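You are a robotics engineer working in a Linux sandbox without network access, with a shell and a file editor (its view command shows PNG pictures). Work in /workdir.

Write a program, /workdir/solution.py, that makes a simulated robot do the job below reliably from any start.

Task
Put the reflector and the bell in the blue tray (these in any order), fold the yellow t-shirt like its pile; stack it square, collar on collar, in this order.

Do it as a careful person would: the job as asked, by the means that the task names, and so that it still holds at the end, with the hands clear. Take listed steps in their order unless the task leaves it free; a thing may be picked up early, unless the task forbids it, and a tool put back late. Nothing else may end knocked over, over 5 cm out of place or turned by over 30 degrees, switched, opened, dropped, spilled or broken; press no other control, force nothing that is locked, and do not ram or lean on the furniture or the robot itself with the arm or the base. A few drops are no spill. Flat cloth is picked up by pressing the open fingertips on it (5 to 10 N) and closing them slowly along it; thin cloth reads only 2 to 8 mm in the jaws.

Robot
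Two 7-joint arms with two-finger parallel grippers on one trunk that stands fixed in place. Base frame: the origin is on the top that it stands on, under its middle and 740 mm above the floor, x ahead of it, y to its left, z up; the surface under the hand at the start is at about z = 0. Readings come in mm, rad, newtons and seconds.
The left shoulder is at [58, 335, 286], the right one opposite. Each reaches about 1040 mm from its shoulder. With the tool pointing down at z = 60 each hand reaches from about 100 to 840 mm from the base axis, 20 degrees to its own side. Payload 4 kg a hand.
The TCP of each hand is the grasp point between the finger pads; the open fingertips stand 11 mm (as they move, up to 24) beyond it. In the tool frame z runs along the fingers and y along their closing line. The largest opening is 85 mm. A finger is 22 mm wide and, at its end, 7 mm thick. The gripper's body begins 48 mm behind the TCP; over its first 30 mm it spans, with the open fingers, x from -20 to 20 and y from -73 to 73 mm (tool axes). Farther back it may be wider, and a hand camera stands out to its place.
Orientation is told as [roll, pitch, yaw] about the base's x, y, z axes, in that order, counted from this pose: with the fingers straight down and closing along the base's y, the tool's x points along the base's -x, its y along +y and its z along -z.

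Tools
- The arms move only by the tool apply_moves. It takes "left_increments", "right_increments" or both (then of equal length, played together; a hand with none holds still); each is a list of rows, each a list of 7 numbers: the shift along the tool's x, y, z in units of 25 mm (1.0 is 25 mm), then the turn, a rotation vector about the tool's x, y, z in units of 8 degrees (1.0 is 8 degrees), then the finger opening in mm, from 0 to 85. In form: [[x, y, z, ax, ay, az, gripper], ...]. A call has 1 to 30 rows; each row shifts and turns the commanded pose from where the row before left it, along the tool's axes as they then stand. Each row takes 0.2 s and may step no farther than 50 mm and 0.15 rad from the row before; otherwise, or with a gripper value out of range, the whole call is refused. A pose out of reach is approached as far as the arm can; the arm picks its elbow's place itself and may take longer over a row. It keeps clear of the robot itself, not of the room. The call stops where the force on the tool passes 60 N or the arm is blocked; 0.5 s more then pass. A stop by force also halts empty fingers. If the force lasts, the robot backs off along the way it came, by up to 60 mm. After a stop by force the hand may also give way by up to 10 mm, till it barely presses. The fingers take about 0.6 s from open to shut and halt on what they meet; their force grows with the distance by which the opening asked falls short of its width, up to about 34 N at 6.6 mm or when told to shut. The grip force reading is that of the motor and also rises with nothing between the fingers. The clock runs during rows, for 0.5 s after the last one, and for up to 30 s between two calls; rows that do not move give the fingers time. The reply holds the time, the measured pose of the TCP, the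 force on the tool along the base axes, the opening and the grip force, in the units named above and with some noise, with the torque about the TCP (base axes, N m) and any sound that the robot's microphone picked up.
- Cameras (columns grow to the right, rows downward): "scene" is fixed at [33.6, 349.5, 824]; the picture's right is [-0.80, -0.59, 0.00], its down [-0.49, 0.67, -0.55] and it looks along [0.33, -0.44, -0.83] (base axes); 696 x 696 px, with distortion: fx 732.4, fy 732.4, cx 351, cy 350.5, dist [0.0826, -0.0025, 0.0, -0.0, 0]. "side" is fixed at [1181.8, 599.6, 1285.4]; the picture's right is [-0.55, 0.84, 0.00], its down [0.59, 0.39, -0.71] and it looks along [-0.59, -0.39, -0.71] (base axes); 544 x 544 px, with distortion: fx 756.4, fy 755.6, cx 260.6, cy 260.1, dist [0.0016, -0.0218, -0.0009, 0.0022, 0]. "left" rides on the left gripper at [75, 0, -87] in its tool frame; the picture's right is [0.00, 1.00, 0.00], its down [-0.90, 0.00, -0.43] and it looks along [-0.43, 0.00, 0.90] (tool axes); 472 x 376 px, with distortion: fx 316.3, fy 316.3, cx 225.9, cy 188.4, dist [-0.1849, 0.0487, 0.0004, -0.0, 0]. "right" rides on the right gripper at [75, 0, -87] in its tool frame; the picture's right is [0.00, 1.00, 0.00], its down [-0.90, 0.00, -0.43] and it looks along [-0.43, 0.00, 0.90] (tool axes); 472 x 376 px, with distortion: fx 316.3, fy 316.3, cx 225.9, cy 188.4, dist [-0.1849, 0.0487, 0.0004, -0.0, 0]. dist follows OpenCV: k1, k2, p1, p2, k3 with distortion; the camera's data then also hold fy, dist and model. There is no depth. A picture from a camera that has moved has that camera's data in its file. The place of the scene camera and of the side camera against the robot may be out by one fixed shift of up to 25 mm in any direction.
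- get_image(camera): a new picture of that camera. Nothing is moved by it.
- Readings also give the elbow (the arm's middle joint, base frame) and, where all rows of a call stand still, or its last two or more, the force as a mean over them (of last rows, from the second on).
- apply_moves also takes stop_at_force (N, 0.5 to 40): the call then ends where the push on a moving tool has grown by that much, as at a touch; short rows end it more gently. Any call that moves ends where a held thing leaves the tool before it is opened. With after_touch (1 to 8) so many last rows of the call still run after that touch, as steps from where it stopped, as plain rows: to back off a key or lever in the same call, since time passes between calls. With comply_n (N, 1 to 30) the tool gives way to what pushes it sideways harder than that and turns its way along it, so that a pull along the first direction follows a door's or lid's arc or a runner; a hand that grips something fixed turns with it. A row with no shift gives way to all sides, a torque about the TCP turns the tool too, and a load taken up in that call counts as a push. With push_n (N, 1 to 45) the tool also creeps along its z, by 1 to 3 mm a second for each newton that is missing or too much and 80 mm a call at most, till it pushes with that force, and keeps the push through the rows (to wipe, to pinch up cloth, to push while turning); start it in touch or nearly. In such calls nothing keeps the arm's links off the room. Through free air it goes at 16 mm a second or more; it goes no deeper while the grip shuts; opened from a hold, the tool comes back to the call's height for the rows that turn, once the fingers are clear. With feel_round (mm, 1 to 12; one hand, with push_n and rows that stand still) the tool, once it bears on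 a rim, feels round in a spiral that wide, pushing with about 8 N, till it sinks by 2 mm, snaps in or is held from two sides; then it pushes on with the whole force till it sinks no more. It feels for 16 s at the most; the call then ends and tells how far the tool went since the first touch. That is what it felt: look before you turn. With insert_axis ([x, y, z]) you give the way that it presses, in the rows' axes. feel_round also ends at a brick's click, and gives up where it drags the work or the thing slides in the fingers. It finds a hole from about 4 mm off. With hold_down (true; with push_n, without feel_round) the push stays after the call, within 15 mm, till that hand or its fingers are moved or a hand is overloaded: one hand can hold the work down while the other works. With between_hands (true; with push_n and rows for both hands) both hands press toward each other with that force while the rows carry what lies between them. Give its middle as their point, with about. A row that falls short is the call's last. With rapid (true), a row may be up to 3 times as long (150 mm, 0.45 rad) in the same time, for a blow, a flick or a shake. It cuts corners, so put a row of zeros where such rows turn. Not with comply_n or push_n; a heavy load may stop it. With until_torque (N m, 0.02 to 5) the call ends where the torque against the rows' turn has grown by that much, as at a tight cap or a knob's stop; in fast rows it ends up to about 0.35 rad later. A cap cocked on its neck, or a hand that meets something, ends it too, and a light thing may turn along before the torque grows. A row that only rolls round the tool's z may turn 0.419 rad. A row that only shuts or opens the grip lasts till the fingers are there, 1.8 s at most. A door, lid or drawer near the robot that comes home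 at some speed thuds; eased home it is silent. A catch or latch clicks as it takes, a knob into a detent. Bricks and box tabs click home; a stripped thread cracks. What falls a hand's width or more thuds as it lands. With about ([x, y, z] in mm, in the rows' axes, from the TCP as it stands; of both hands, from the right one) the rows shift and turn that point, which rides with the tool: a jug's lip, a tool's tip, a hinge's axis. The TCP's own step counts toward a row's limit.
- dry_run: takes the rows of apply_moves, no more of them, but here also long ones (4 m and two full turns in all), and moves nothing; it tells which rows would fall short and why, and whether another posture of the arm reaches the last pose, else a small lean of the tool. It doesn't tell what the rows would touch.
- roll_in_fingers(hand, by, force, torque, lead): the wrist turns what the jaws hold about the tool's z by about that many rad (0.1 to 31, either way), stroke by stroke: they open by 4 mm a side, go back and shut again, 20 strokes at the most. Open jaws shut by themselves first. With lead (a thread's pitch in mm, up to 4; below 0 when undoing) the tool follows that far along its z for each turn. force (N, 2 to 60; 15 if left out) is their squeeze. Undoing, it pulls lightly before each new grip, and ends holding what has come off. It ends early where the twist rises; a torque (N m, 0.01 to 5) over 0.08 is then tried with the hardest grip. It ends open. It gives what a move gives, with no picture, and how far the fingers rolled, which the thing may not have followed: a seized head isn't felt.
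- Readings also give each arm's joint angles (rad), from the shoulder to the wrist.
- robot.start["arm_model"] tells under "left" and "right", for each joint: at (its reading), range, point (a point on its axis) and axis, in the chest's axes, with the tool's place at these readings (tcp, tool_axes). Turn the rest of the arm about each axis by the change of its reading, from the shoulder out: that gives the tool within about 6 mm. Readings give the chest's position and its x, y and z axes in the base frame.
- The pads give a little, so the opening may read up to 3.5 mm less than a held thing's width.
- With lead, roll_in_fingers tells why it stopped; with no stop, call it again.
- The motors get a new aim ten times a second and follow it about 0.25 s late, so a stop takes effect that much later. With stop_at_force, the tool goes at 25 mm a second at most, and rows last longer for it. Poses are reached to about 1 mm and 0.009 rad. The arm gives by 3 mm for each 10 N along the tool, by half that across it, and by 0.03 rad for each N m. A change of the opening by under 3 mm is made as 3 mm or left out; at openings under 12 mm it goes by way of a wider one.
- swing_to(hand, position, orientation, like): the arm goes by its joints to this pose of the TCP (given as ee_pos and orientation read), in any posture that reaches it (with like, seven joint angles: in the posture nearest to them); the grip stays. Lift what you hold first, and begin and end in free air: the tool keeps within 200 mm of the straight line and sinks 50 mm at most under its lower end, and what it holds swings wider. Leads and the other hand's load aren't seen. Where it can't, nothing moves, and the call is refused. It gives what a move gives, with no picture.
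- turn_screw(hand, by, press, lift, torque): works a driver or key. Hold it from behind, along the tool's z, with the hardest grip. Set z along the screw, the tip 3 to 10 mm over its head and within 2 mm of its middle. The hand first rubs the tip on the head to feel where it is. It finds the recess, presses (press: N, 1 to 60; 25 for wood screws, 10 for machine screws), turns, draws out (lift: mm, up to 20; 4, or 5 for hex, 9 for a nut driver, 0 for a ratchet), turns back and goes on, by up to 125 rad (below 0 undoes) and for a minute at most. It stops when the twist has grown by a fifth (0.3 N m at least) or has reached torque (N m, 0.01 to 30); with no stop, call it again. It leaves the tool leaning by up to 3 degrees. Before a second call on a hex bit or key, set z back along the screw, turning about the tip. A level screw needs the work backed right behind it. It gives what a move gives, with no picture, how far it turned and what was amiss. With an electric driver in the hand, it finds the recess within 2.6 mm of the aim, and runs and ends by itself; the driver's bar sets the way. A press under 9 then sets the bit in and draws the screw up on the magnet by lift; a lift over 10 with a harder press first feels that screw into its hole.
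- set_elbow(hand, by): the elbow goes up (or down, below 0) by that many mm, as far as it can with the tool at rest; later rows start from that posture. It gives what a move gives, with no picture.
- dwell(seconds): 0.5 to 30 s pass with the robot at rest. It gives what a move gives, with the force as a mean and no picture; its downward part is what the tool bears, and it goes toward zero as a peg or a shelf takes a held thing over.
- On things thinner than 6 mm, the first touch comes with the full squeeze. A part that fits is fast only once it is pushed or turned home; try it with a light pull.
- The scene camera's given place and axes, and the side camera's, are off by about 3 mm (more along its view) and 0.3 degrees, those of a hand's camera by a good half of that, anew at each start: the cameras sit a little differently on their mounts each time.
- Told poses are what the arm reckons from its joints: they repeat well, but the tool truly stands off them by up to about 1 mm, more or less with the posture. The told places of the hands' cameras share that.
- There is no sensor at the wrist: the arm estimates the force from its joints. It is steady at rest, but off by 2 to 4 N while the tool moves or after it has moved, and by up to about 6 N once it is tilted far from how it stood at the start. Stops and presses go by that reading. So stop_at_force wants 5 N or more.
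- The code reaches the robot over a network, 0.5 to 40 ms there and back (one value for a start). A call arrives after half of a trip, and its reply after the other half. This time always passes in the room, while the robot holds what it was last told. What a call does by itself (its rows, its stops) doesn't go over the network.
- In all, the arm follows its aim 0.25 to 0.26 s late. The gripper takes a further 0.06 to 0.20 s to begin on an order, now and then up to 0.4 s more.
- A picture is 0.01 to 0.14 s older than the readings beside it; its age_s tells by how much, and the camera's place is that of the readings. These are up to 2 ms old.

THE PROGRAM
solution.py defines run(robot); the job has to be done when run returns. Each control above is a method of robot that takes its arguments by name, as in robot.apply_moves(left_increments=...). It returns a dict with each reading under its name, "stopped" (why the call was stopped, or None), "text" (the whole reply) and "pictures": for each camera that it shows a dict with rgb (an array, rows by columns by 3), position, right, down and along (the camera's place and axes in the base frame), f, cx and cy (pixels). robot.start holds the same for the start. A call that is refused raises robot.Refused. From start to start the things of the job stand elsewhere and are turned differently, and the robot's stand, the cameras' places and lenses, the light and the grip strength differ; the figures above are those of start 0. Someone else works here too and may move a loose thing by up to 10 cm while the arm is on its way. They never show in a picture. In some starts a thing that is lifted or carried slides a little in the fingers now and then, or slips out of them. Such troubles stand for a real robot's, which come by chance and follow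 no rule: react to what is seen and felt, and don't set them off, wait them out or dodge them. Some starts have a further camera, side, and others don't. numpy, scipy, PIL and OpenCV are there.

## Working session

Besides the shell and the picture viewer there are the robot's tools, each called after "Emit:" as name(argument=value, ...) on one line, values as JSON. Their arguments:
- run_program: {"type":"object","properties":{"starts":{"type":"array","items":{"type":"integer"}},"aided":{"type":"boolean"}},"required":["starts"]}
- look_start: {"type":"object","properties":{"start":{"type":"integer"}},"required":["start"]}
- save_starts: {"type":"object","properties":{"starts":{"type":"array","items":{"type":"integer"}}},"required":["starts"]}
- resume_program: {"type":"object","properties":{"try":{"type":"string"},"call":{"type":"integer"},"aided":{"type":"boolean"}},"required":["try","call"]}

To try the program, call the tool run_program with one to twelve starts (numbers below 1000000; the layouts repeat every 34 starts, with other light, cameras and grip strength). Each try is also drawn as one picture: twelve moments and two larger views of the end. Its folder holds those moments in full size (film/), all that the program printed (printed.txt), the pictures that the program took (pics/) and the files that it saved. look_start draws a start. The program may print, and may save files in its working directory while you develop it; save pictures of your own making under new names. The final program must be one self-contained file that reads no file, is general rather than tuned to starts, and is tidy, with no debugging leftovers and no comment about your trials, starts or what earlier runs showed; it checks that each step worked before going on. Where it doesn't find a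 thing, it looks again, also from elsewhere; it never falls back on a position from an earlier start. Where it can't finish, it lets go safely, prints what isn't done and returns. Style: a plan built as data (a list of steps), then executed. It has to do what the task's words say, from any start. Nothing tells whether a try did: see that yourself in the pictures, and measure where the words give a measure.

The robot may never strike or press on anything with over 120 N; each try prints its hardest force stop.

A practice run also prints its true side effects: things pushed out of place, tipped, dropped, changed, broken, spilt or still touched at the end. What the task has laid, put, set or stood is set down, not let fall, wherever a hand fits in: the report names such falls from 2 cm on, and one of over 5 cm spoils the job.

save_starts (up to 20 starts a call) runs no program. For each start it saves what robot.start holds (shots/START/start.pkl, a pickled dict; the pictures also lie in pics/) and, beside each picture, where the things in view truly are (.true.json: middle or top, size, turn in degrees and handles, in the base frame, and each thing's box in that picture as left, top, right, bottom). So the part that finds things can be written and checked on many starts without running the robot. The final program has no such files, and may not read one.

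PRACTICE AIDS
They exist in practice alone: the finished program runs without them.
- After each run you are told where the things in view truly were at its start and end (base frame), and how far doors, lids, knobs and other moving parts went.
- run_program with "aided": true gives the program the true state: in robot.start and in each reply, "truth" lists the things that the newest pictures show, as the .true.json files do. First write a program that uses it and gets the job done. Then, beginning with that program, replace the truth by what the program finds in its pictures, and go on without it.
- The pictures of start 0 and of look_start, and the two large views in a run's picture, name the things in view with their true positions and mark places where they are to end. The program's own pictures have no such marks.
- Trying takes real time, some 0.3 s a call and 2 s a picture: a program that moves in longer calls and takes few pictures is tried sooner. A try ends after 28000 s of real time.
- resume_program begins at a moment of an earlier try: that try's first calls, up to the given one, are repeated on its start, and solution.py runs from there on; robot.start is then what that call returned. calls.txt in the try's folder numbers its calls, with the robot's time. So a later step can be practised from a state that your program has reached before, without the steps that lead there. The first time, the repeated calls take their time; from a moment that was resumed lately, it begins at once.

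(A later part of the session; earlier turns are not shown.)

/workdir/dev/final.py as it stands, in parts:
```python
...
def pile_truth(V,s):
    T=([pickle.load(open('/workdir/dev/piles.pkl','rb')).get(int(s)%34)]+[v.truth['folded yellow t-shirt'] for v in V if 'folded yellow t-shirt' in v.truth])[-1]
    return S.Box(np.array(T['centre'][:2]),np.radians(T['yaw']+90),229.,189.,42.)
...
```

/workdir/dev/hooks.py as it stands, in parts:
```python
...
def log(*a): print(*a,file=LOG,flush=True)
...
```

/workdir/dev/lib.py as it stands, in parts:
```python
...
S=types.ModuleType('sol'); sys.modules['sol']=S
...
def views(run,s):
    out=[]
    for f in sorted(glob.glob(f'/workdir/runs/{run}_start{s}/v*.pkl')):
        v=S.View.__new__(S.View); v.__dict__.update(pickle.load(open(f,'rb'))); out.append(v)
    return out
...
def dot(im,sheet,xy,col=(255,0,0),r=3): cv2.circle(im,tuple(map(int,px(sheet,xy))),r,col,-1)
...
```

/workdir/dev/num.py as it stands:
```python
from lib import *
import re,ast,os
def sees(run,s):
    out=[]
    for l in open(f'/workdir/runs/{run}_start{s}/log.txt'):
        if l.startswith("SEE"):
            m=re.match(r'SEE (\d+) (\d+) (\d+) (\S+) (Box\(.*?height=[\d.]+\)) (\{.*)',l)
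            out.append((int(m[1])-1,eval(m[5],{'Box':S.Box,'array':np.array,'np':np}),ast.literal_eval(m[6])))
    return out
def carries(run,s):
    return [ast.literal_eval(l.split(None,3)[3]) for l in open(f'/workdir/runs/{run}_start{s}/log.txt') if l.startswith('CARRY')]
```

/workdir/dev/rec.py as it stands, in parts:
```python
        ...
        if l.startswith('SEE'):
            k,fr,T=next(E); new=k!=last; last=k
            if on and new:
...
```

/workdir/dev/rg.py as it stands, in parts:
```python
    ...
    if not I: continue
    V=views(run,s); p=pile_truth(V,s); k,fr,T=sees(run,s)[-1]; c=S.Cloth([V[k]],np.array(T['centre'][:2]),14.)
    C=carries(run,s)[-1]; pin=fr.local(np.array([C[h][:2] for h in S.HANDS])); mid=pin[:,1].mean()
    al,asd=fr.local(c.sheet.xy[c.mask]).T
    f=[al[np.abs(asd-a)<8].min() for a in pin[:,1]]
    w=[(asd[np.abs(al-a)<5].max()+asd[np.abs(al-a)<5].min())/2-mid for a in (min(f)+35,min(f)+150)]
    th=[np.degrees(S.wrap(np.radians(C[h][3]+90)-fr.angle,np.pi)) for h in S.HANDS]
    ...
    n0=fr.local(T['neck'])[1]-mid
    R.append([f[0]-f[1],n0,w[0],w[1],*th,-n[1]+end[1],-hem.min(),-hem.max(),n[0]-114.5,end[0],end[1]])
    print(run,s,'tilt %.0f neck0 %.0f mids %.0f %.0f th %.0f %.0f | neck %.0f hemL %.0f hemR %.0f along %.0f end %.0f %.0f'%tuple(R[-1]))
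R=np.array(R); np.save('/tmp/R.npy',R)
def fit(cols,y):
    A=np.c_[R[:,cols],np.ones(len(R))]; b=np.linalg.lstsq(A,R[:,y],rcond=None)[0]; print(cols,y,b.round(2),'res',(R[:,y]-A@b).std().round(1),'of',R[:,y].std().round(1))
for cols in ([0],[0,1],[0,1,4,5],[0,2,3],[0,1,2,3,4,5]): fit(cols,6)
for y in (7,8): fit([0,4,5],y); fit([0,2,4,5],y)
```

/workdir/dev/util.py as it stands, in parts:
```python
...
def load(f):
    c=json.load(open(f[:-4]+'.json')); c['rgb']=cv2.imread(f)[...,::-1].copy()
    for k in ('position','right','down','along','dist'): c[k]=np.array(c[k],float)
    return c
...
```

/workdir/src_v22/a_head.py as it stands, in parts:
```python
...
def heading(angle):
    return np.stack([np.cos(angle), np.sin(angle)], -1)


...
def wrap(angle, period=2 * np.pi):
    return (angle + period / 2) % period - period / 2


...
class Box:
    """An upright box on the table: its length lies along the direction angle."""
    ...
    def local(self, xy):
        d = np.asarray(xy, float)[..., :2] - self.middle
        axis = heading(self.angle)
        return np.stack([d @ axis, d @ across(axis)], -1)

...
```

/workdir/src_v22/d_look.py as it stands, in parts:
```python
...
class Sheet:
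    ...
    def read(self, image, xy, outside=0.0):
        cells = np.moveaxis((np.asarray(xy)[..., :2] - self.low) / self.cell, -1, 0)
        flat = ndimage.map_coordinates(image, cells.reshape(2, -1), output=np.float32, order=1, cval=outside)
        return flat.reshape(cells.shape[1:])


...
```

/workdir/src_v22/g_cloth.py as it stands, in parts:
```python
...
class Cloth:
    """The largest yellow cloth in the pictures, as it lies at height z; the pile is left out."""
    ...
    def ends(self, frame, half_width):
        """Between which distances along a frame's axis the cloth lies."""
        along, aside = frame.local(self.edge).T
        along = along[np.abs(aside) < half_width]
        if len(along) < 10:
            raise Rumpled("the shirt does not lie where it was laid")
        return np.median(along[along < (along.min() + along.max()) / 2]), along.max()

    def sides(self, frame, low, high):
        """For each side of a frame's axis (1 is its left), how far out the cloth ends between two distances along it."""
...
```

View /workdir/view/m.jpg

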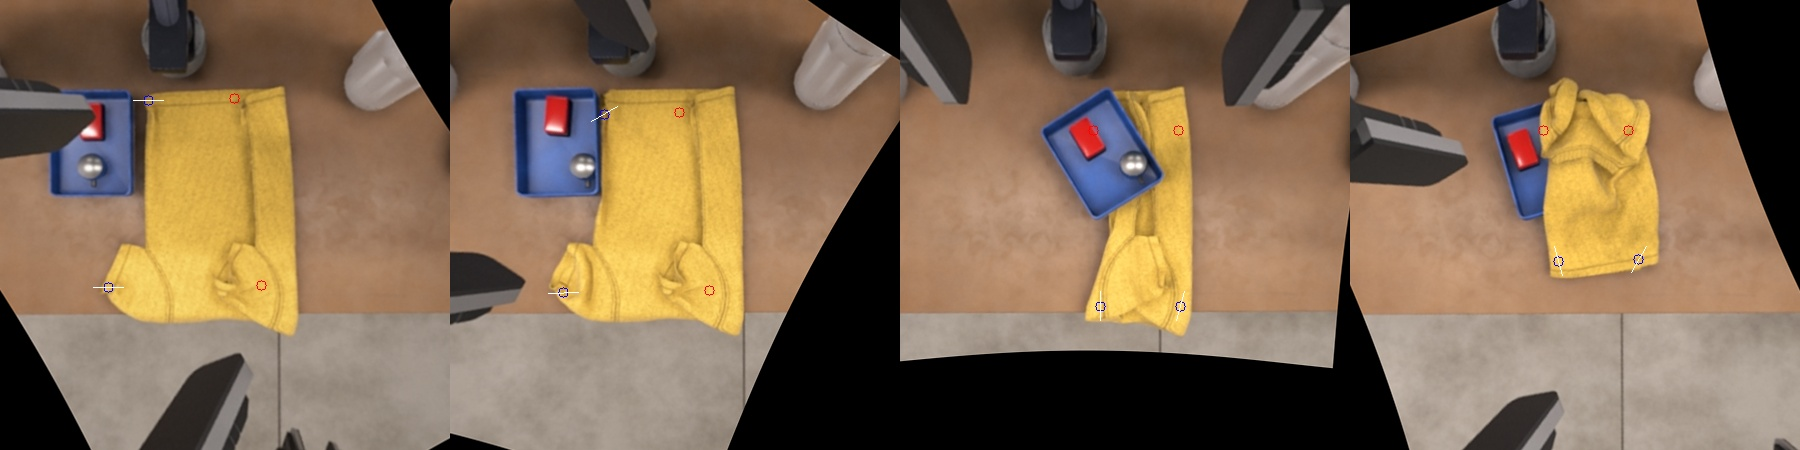

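```bash
cd /workdir/dev; export OMP_NUM_THREADS=1; cat > hg.py <<'P'
# hg.py RUNS: half fold geometry against the bend
from num import *
from final import pile_truth
R=[]
for d in sorted(sum([glob.glob(f'/workdir/runs/{r}_start*') for r in sys.argv[1:]],[])):
    run,s=d.split('/')[-1].split('_start'); L=open(d+'/log.txt').read().split('\n')
    try: i=next(k for k,l in enumerate(L) if l.startswith('STEP fold the shirt in half')); j=next(k for k,l in enumerate(L) if l.startswith('STEP stack'))
    except StopIteration: continue
    if sum(l.startswith('CARRY ') for l in L[i:j])!=1: continue
    V=views(run,s); E=sees(run,s)
    c=next(l for l in L[i:] if l.startswith('CARRY ')); C=ast.literal_eval(c.split(None,3)[3]); st=pickle.load(open(f'{d}/state{int(c.split()[1]):03d}.pkl','rb'))
    fr=S.Box(**st['frame']); n=sum(l.startswith('SEE') for l in L[:j]); T=E[n][2]; c1=S.Cloth([V[E[n][0]]],np.array(T['centre'][:2]),14.)
    Q=sorted(C.values(),key=lambda q:-fr.local(np.array(q[:2]))[1]); ax=S.heading(fr.angle)
    mirror=np.mean([fr.local(np.array(q[k:k+2]))[0] for q in Q for k in (0,6)])
    th=[np.degrees(S.wrap(np.radians(q[3]+90)-fr.angle,np.pi)) for q in Q]
    al,asd=fr.local(c1.sheet.xy[c1.mask]).T; f=[al[np.abs(asd-a)<8].min()-mirror for a in (55,-55)]
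    I=[int(l.split()[1])-1 for l in L if l.startswith('INSPECT')]; ln=np.nan
    if I:
        p=pile_truth(V,s); F=V[I[0]].truth['yellow t-shirt']; cs=np.sort(p.local(np.array(F['corners']))[:,0]); ln=p.local(F['neck'])[0]-cs[:2].mean()
    R.append([*f,*th,*[np.dot(q[4:6],ax) for q in Q],*[np.dot(q[10:12],ax) for q in Q],T['top_z'],mirror+np.mean(f),ln])
    print(run,s,'x %3.0f'%fr.middle[0],'bend %3.0f %3.0f closing %4.0f %4.0f lean0 %4.0f %4.0f lean1 %4.0f %4.0f top %3.0f fold %3.0f len %3.0f'%tuple(R[-1]),'sum %.0f'%(R[-1][-1]+R[-1][-2]))
np.save('/tmp/H.npy',R)
P
python3 hg.py 021 022 023
```

```text
021 340 x 142 bend  35  26 closing  -71  -18 lean0  -33    9 lean1  -32  -29 top  53 fold 220 len 213 sum 433
021 353 x 115 bend  31  45 closing  -56  -48 lean0  -26  -12 lean1  -39  -26 top  59 fold 223 len 194 sum 417
021 362 x 106 bend  28  42 closing  -41  -49 lean0  -18  -12 lean1  -35  -15 top  65 fold 220 len 190 sum 410
021 376 x  71 bend  35  35 closing   49   87 lean0  -23  -30 lean1  -27  -30 top  69 fold 220 len 186 sum 406
021 382 x 131 bend  21  28 closing   33   56 lean0    4  -26 lean1  -17  -24 top  59 fold 229 len 193 sum 422
021 402 x 116 bend  39  21 closing   49   41 lean0   -6  -18 lean1  -10  -35 top  69 fold 215 len 195 sum 411
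021 413 x 155 bend  30  18 closing  -56  -18 lean0  -27    7 lean1  -24  -31 top  50 fold 209 len 196 sum 405
021 418 x 191 bend  12  13 closing  -26   27 lean0   -5    5 lean1  -26   -4 top  46 fold 214 len 210 sum 424
021 434 x 107 bend  46  44 closing  -87  -49 lean0  -37  -17 lean1  -37  -21 top  35 fold 230 len nan sum nan
021 449 x 212 bend  17  26 closing  -42   26 lean0  -13    8 lean1  -30    0 top  45 fold 206 len 210 sum 416
021 461 x 129 bend  26  20 closing  -71  -33 lean0  -33    4 lean1  -29  -16 top  49 fold 220 len 203 sum 424
022 477 x 174 bend  10  24 closing  -12   56 lean0   12  -26 lean1    3  -31 top  52 fold 201 len 229 sum 430
022 480 x  97 bend  28  30 closing  -71  -48 lean0  -33  -18 lean1  -35  -31 top  58 fold 211 len 201 sum 413
022 487 x 153 bend  35  18 closing   49   27 lean0   -6   -2 lean1  -20  -22 top  60 fold 199 len 217 sum 416
022 496 x  97 bend  33  35 closing  -87  -49 lean0  -37  -12 lean1  -37  -16 top  72 fold 201 len 222 sum 424
022 500 x  82 bend  45  32 closing   49   86 lean0  -23  -29 lean1  -36  -30 top  67 fold 219 len 196 sum 414
022 508 x  67 bend  38  43 closing  -71  -48 lean0  -25  -28 lean1  -29  -31 top  64 fold 225 len 202 sum 427
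022 513 x 121 bend  32  17 closing   48   41 lean0  -12  -18 lean1  -15  -35 top  67 fold 191 len 224 sum 416
022 519 x 134 bend  24  34 closing  -56  -48 lean0  -26  -18 lean1  -39  -31 top  70 fold 209 len 221 sum 430
022 524 x 181 bend  18  11 closing  -57   11 lean0  -26   12 lean1  -32    3 top  52 fold 196 len 236 sum 433
022 525 x  96 bend  35  38 closing  -71  -48 lean0  -33  -18 lean1  -36  -31 top  62 fold 206 len 220 sum 426
022 531 x  93 bend  27  37 closing  -72  -49 lean0  -33  -18 lean1  -36  -31 top  56 fold 205 len 208 sum 413
022 536 x  91 bend  47  44 closing   63  -49 lean0  -31  -12 lean1  -41  -16 top  75 fold 213 len 199 sum 412
023 546 x  71 bend  34  24 closing   48   86 lean0  -23  -37 lean1  -36  -38 top  66 fold 206 len 212 sum 417
023 548 x 104 bend  26  36 closing  -72  -49 lean0  -33  -18 lean1  -36  -31 top  78 fold 208 len 211 sum 419
023 555 x 140 bend  30  16 closing   49   27 lean0   -6   -2 lean1  -20  -22 top  67 fold 200 len 214 sum 414
023 559 x  99 bend  36  40 closing  -71  -49 lean0  -33  -18 lean1  -35  -31 top  63 fold 215 len 200 sum 415
023 585 x 204 bend  19  17 closing  -56   27 lean0  -20    8 lean1  -33   14 top  48 fold 195 len 243 sum 438
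023 587 x 135 bend  17   8 closing  -57  -19 lean0  -26    6 lean1  -25  -28 top  48 fold 189 len 242 sum 431
023 591 x  89 bend  41  42 closing  -71  -49 lean0  -33  -11 lean1  -36  -36 top  53 fold 219 len 200 sum 419
023 602 x  95 bend  37  25 closing   49   87 lean0  -23  -30 lean1  -36  -30 top  61 fold 208 len 213 sum 421
023 604 x 101 bend  48  43 closing  -86  -48 lean0  -37  -17 lean1  -38  -21 top  65 fold 223 len 185 sum 408
023 607 x 144 bend  24  39 closing  -42  -49 lean0  -18  -12 lean1  -34  -16 top  70 fold 208 len 210 sum 418
```

```bash
cd /workdir/dev; export OMP_NUM_THREADS=1; python3 - <<'P'
s=open('rg.py').read()
s=s.replace("k,fr,T=sees(run,s)[-1];","i0=next(k for k,l in enumerate(L) if l.startswith('INSPECT')); k,fr,T=sees(run,s)[sum(l.startswith('SEE') for l in L[:i0])-1];").replace("C=carries(run,s)[-1];","C=carries(run,s)[sum(l.startswith('CARRY') for l in L[:i0])-1];")
s=s.replace("end[0],end[1]])","end[0],end[1],np.degrees(S.wrap(p.angle+np.pi-fr.angle))])").replace("end %.0f %.0f'","end %.0f %.0f turn %.0f'")
open('rg.py','w').write(s)
import numpy as np
P
python3 rg.py 021 022 023; python3 - <<'P'
import numpy as np
H=np.load('/tmp/H.npy'); H=H[~np.isnan(H[:,-1])]; ph=np.radians(H[:,2:4]*[-1,1]); mirror=H[:,-2]-H[:,:2].mean(1)
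for off in (0.1,0.2,0.3,0.4):
    x=(np.sin(ph-off)**2).mean(1); A=np.c_[np.ones(len(x)),x]
    for nm,y in (('bend',H[:,:2].mean(1)),('len+mirror',H[:,-1]+mirror)):
        for sel,sl in (('all',slice(None)),('22+',slice(10,None))):
            b=np.linalg.lstsq(A[sl],y[sl],rcond=None)[0]; print(off,nm,sel,b.round(1),(y[sl]-A[sl]@b).std().round(1),y[sl].std().round(1))
A=np.c_[np.ones(len(H)),H[:,-2],H[:,:2].mean(1)]; b=np.linalg.lstsq(A[10:],H[10:,-1],rcond=None)[0]; print('len from fold,bend',b,(H[10:,-1]-A[10:]@b).std())
A=A[:,:2]; b=np.linalg.lstsq(A[10:],H[10:,-1],rcond=None)[0]; print('len from fold',b,(H[10:,-1]-A[10:]@b).std())
P
```

```text
021 340 tilt 10 neck0 -6 mids 5 0 th -30 -15 | neck 7 hemL 106 hemR -19 along 4 end -74 -3 turn -24
021 353 tilt -15 neck0 -20 mids 6 -7 th -15 -15 | neck -16 hemL 46 hemR 0 along -22 end -86 -5 turn -4
021 362 tilt -14 neck0 -1 mids 2 -4 th -15 -30 | neck 6 hemL 42 hemR -12 along -1 end -65 0 turn -3
021 376 tilt 0 neck0 15 mids -6 4 th 30 30 | neck 11 hemL 17 hemR -95 along -12 end -56 2 turn -2
021 382 tilt -8 neck0 -3 mids -2 -2 th 15 30 | neck -24 hemL 45 hemR -71 along -16 end -62 -2 turn -41
021 402 tilt 18 neck0 10 mids -3 2 th 0 15 | neck -8 hemL 13 hemR -53 along -8 end -57 -0 turn 14
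021 413 tilt 13 neck0 8 mids 7 -1 th -30 -0 | neck -5 hemL 121 hemR -40 along -20 end -71 -1 turn 30
021 418 tilt -1 neck0 3 mids 3 -1 th -0 -30 | neck 4 hemL 35 hemR -3 along -0 end -79 1 turn -13
021 449 tilt -8 neck0 -12 mids -5 1 th -15 -30 | neck -3 hemL 54 hemR -15 along 7 end -66 -3 turn -21
021 461 tilt 7 neck0 4 mids 2 -1 th -30 -15 | neck -5 hemL 55 hemR -34 along -3 end -63 -1 turn 29
022 477 tilt -14 neck0 6 mids -4 -0 th 15 30 | neck -26 hemL 5 hemR -57 along 8 end -84 0 turn -12
022 480 tilt -3 neck0 -7 mids 6 -7 th -30 -0 | neck 11 hemL 92 hemR -20 along 1 end -74 -3 turn 17
022 487 tilt 19 neck0 7 mids -2 5 th -15 -0 | neck 12 hemL 62 hemR -47 along 4 end -79 -1 turn 39
022 496 tilt -2 neck0 -8 mids 4 -5 th -30 -30 | neck -11 hemL 58 hemR 3 along 15 end -77 0 turn -17
022 500 tilt 16 neck0 1 mids 6 0 th 30 30 | neck 21 hemL 22 hemR -65 along -4 end -75 -1 turn -12
022 508 tilt -4 neck0 -11 mids 4 -6 th -30 -0 | neck -28 hemL 43 hemR -36 along -8 end -72 -4 turn 19
022 513 tilt 18 neck0 9 mids -4 3 th 15 15 | neck 7 hemL 13 hemR -38 along 12 end -81 -1 turn -10
022 519 tilt -11 neck0 -2 mids 3 -4 th -30 -15 | neck -1 hemL 69 hemR -14 along 4 end -76 -1 turn 29
022 524 tilt 7 neck0 -4 mids 5 -2 th -30 -15 | neck -11 hemL 47 hemR -11 along 11 end -81 -3 turn 25
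022 525 tilt -2 neck0 -5 mids 9 -8 th -30 -15 | neck 14 hemL 86 hemR -5 along 8 end -78 2 turn -21
022 531 tilt -11 neck0 -1 mids 2 -3 th -30 0 | neck 1 hemL 62 hemR -24 along 4 end -79 -0 turn 7
022 536 tilt 3 neck0 -1 mids -2 2 th -30 -15 | neck 2 hemL 73 hemR -51 along -33 end -96 -1 turn 21
023 546 tilt 10 neck0 12 mids -0 4 th -30 15 | neck 26 hemL 99 hemR -38 along -12 end -92 1 turn -1
023 548 tilt -11 neck0 -14 mids 0 -4 th -30 0 | neck -32 hemL 40 hemR -54 along -7 end -90 -2 turn 12
023 555 tilt 18 neck0 8 mids -2 -1 th -0 -0 | neck 2 hemL 50 hemR -22 along -8 end -91 -2 turn 39
023 559 tilt -4 neck0 -10 mids 2 -16 th -15 -15 | neck -11 hemL 39 hemR -11 along -22 end -86 4 turn -15
023 585 tilt 2 neck0 13 mids -1 3 th -15 30 | neck -14 hemL 19 hemR -12 along 14 end -98 -5 turn -22
023 587 tilt 11 neck0 -1 mids 1 -9 th -30 15 | neck 5 hemL 36 hemR -38 along 8 end -98 1 turn 27
023 591 tilt 1 neck0 -10 mids 2 -10 th -15 15 | neck -10 hemL 57 hemR -44 along -34 end -98 2 turn -8
023 602 tilt 13 neck0 4 mids 2 2 th -15 30 | neck 7 hemL 28 hemR -23 along -8 end -87 -2 turn -15
023 604 tilt 7 neck0 -2 mids 1 -17 th -15 -0 | neck -5 hemL 38 hemR -50 along -38 end -97 -2 turn 27
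023 607 tilt -16 neck0 -30 mids -0 -9 th 0 15 | neck -61 hemL 9 hemR -13 along -20 end -90 -3 turn 7
[0] 6 [ 0.84 -5.47] res 14.3 of 17.0
[0, 1] 6 [ 0.42  0.75 -3.74] res 13.1 of 17.0
[0, 1, 4, 5] 6 [ 0.45  0.94 -0.   -0.3  -3.24] res 11.9 of 17.0
[0, 2, 3] 6 [ 0.7   1.17  0.83 -4.47] res 13.5 of 17.0
[0, 1, 2, 3, 4, 5] 6 [ 0.35  1.07  1.32  0.08  0.09 -0.28 -3.15] res 11.2 of 17.0
[0, 4, 5] 7 [ 0.52 -0.94 -0.21 35.63] res 20.3 of 28.3
[0, 2, 4, 5] 7 [ 0.5   1.94 -0.78 -0.15 35.22] res 19.3 of 28.3
[0, 4, 5] 8 [ -0.24  -0.3   -0.56 -34.97] res 16.6 of 22.7
[0, 2, 4, 5] 8 [ -0.26   1.61  -0.17  -0.52 -35.31] res 15.7 of 22.7
0.1 bend all [ 8.7 35.6] 5.2 8.8
0.1 bend 22+ [ 4.6 41. ] 5.2 9.3
0.1 len+mirror all [418.3 -48.8] 10.9 14.6
0.1 len+mirror 22+ [429.8 -63. ] 9.8 15.3
0.2 bend all [10.9 32. ] 5.1 8.8
0.2 bend 22+ [ 6.9 37.2] 5.0 9.3
0.2 len+mirror all [416.1 -45. ] 10.6 14.6
0.2 len+mirror 22+ [427.4 -58.9] 9.1 15.3
0.3 bend all [12.3 29.8] 5.1 8.8
0.3 bend 22+ [ 8.6 34.7] 4.9 9.3
0.3 len+mirror all [414.6 -42.8] 10.3 14.6
0.3 len+mirror 22+ [425.5 -56.2] 8.6 15.3
0.4 bend all [13.1 28.7] 5.1 8.8
0.4 bend 22+ [ 9.7 33.3] 5.0 9.3
0.4 len+mirror all [413.8 -42. ] 10.2 14.6
0.4 len+mirror 22+ [424.4 -55. ] 8.2 15.3
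len from fold,bend [387.00447809  -0.72752156  -0.74680446] 6.122468560620289
len from fold [492.70150708  -1.34881426] 7.114751914538726
```

```bash
cd /workdir/dev; export OMP_NUM_THREADS=1; python3 - <<'P'
s=open('rg.py').read()
s=s.replace("for a in (min(f)+35,min(f)+150)]","for a in (min(f)+35,min(f)+150)]; e=c.ends(fr,75)[1]; sd=c.sides(fr,e-float(os.environ.get('A',45)),e-float(os.environ.get('B',25))); w[1]=(sd[1]-sd[-1])/2-mid")
s=s.replace("    print(run,s,","    if os.environ.get('V'): print(run,s,")
s=s.replace("for y in (7,8): fit([0,4,5],y); fit([0,2,4,5],y)","fit([3],1); fit([3],6); fit([0,3],6); fit([0,3,5],6)")
open('rg.py','w').write(s)
P
for ab in "45 25" "30 12" "70 30"; do set -- $ab; echo $ab; A=$1 B=$2 python3 rg.py 021 022 023 | tail -4; done; python3 - <<'P'
import numpy as np
H=np.load('/tmp/H.npy'); H=H[~np.isnan(H[:,-1])][10:]
A=np.c_[np.ones(len(H)),H[:,:2].mean(1)]; y=H[:,-1]+H[:,-2]; b=np.linalg.lstsq(A,y,rcond=None)[0]; print(b,(y-A@b).std())
P
```

```text
45 25
[3] 1 [1.11 2.95] res 6.8 of 9.9
[3] 6 [1.07 0.06] res 15.5 of 17.0
[0, 3] 6 [ 0.7   0.44 -3.51] res 14.1 of 17.0
[0, 3, 5] 6 [ 0.77  0.54 -0.22 -2.98] res 13.5 of 17.0
30 12
[3] 1 [1.09 2.1 ] res 6.9 of 9.9
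[3] 6 [ 0.88 -1.34] res 16.0 of 17.0
[0, 3] 6 [ 0.78  0.19 -4.75] res 14.3 of 17.0
[0, 3, 5] 6 [ 0.81  0.47 -0.25 -3.62] res 13.6 of 17.0
70 30
[3] 1 [1.34 2.69] res 6.7 of 9.9
[3] 6 [1.37 0.05] res 15.3 of 17.0
[0, 3] 6 [ 0.67  0.64 -3.23] res 14.0 of 17.0
[0, 3, 5] 6 [ 0.75  0.73 -0.22 -2.84] res 13.4 of 17.0
[436.09065132  -0.50896134] 6.270507669755321
```

```bash
cd /workdir/dev; export OMP_NUM_THREADS=1; python3 - <<'P'
s=open('rec.py').read()
s=s.replace("new=k!=last; last=k","new=k!=last; last=k if on else None")
open('rec.py','w').write(s)
P
W=180 C=10 python3 rec.py 023 602 585 555 607 2>&1 | tail -3; tac ../runs/023_start585/log.txt | sed -n '/CARRIED False/,/CARRY /p' | tac | cut -c1-330 | tail -12
```

```text
192 apply_moves t 522.5 real 60 None [('l', [536.4, 250.9, 29.1], [1.3, -3.4, 7.6], 2.4), ('r', [542.1, 141.2, 29.8], [1.7, -0.3, 5.3], 3.3)] elb 51.0 22.0
193 apply_moves t 524.0 real 25 None [('l', [532.2, 253.3, 242.3], [2.6, -7.3, -1.4], 2.1), ('r', [532.0, 124.3, 244.6], [1.5, 2.2, -0.4], 3.3)] elb 50.0 18.0
194 apply_moves t 525.4 real 19 stopped in row 1 (right hand): the force on the tool changed by as much as was asked; the commanded pose now lies on the row's line, as far along as the tool got [('l', [531.9, 257.4, 243.9], [2.4, -7.9, 0.4], 2.1), ('r', [528.8, 118.4, 248.6], [2.6, 5.1, -1.9], 3.3)] elb 50.0 18.0
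195 apply_moves t 528.9 real 45 None [('l', [684.7, 234.3, 449.3], [0.1, -6.1, -0.1], 2.1), ('r', [636.6, 112.6, 458.4], [3.8, 4.5, -1.1], 3.3)] elb 43.0 15.0
   TEXT ['right hand out of reach, approached as far as the arm can: row 10 (row 10: joint 4 at its end (1 is at the shoulder); short by 41.0 mm and 0.017 rad)'] [[0.281, 0.435, 0.501, 1.04, -0.592, 1.283, -1.234], [0.777, 0.918, 0.119, 0.028, 0.175, 1.728, -2.257]]
196 apply_moves t 530.1 real 11 None [('l', [684.9, 233.0, 449.7], [1.6, -5.9, -1.7], 2.1), ('r', [641.9, 111.4, 457.2], [1.4, 2.8, 0.2], 3.3)] elb 43.0 17.0
   TEXT ['right hand out of reach, approached as far as the arm can: row 1 (row 1: joint 4 at its end (1 is at the shoulder); short by 32.0 mm and 0.017 rad)'] [[0.284, 0.433, 0.501, 1.044, -0.592, 1.276, -1.232], [0.768, 0.925, 0.117, 0.017, 0.171, 1.724, -2.251]]
197 apply_moves t 545.6 real 155 None [('l', [684.2, 233.6, 79.3], [0.5, -7.5, -1.1], 2.1), ('r', [643.5, 111.4, 82.4], [2.7, 1.1, 0.0], 3.3)] elb 1.0 33.0
198 apply_moves t 548.2 real 27 None [('l', [686.2, 228.4, 30.4], [-0.4, -7.2, 1.1], 2.1), ('r', [643.1, 112.0, 79.6], [4.4, 2.1, -1.7], 3.3)] elb 35.0 33.0
199 apply_moves t 550.9 real 25 None [('l', [686.3, 232.6, 27.8], [0.5, -4.6, -1.9], 2.1), ('r', [646.2, 111.3, 27.6], [3.0, 1.5, 0.2], 3.3)] elb 34.0 36.0
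200 apply_moves t 554.3 real 35 None [('l', [649.5, 261.1, 113.6], [0.6, -1.6, -2.6], 33.9), ('r', [606.5, 100.8, 117.6], [0.2, -1.4, -0.9], 33.9)] elb 50.0 10.0
CARRIED False
```

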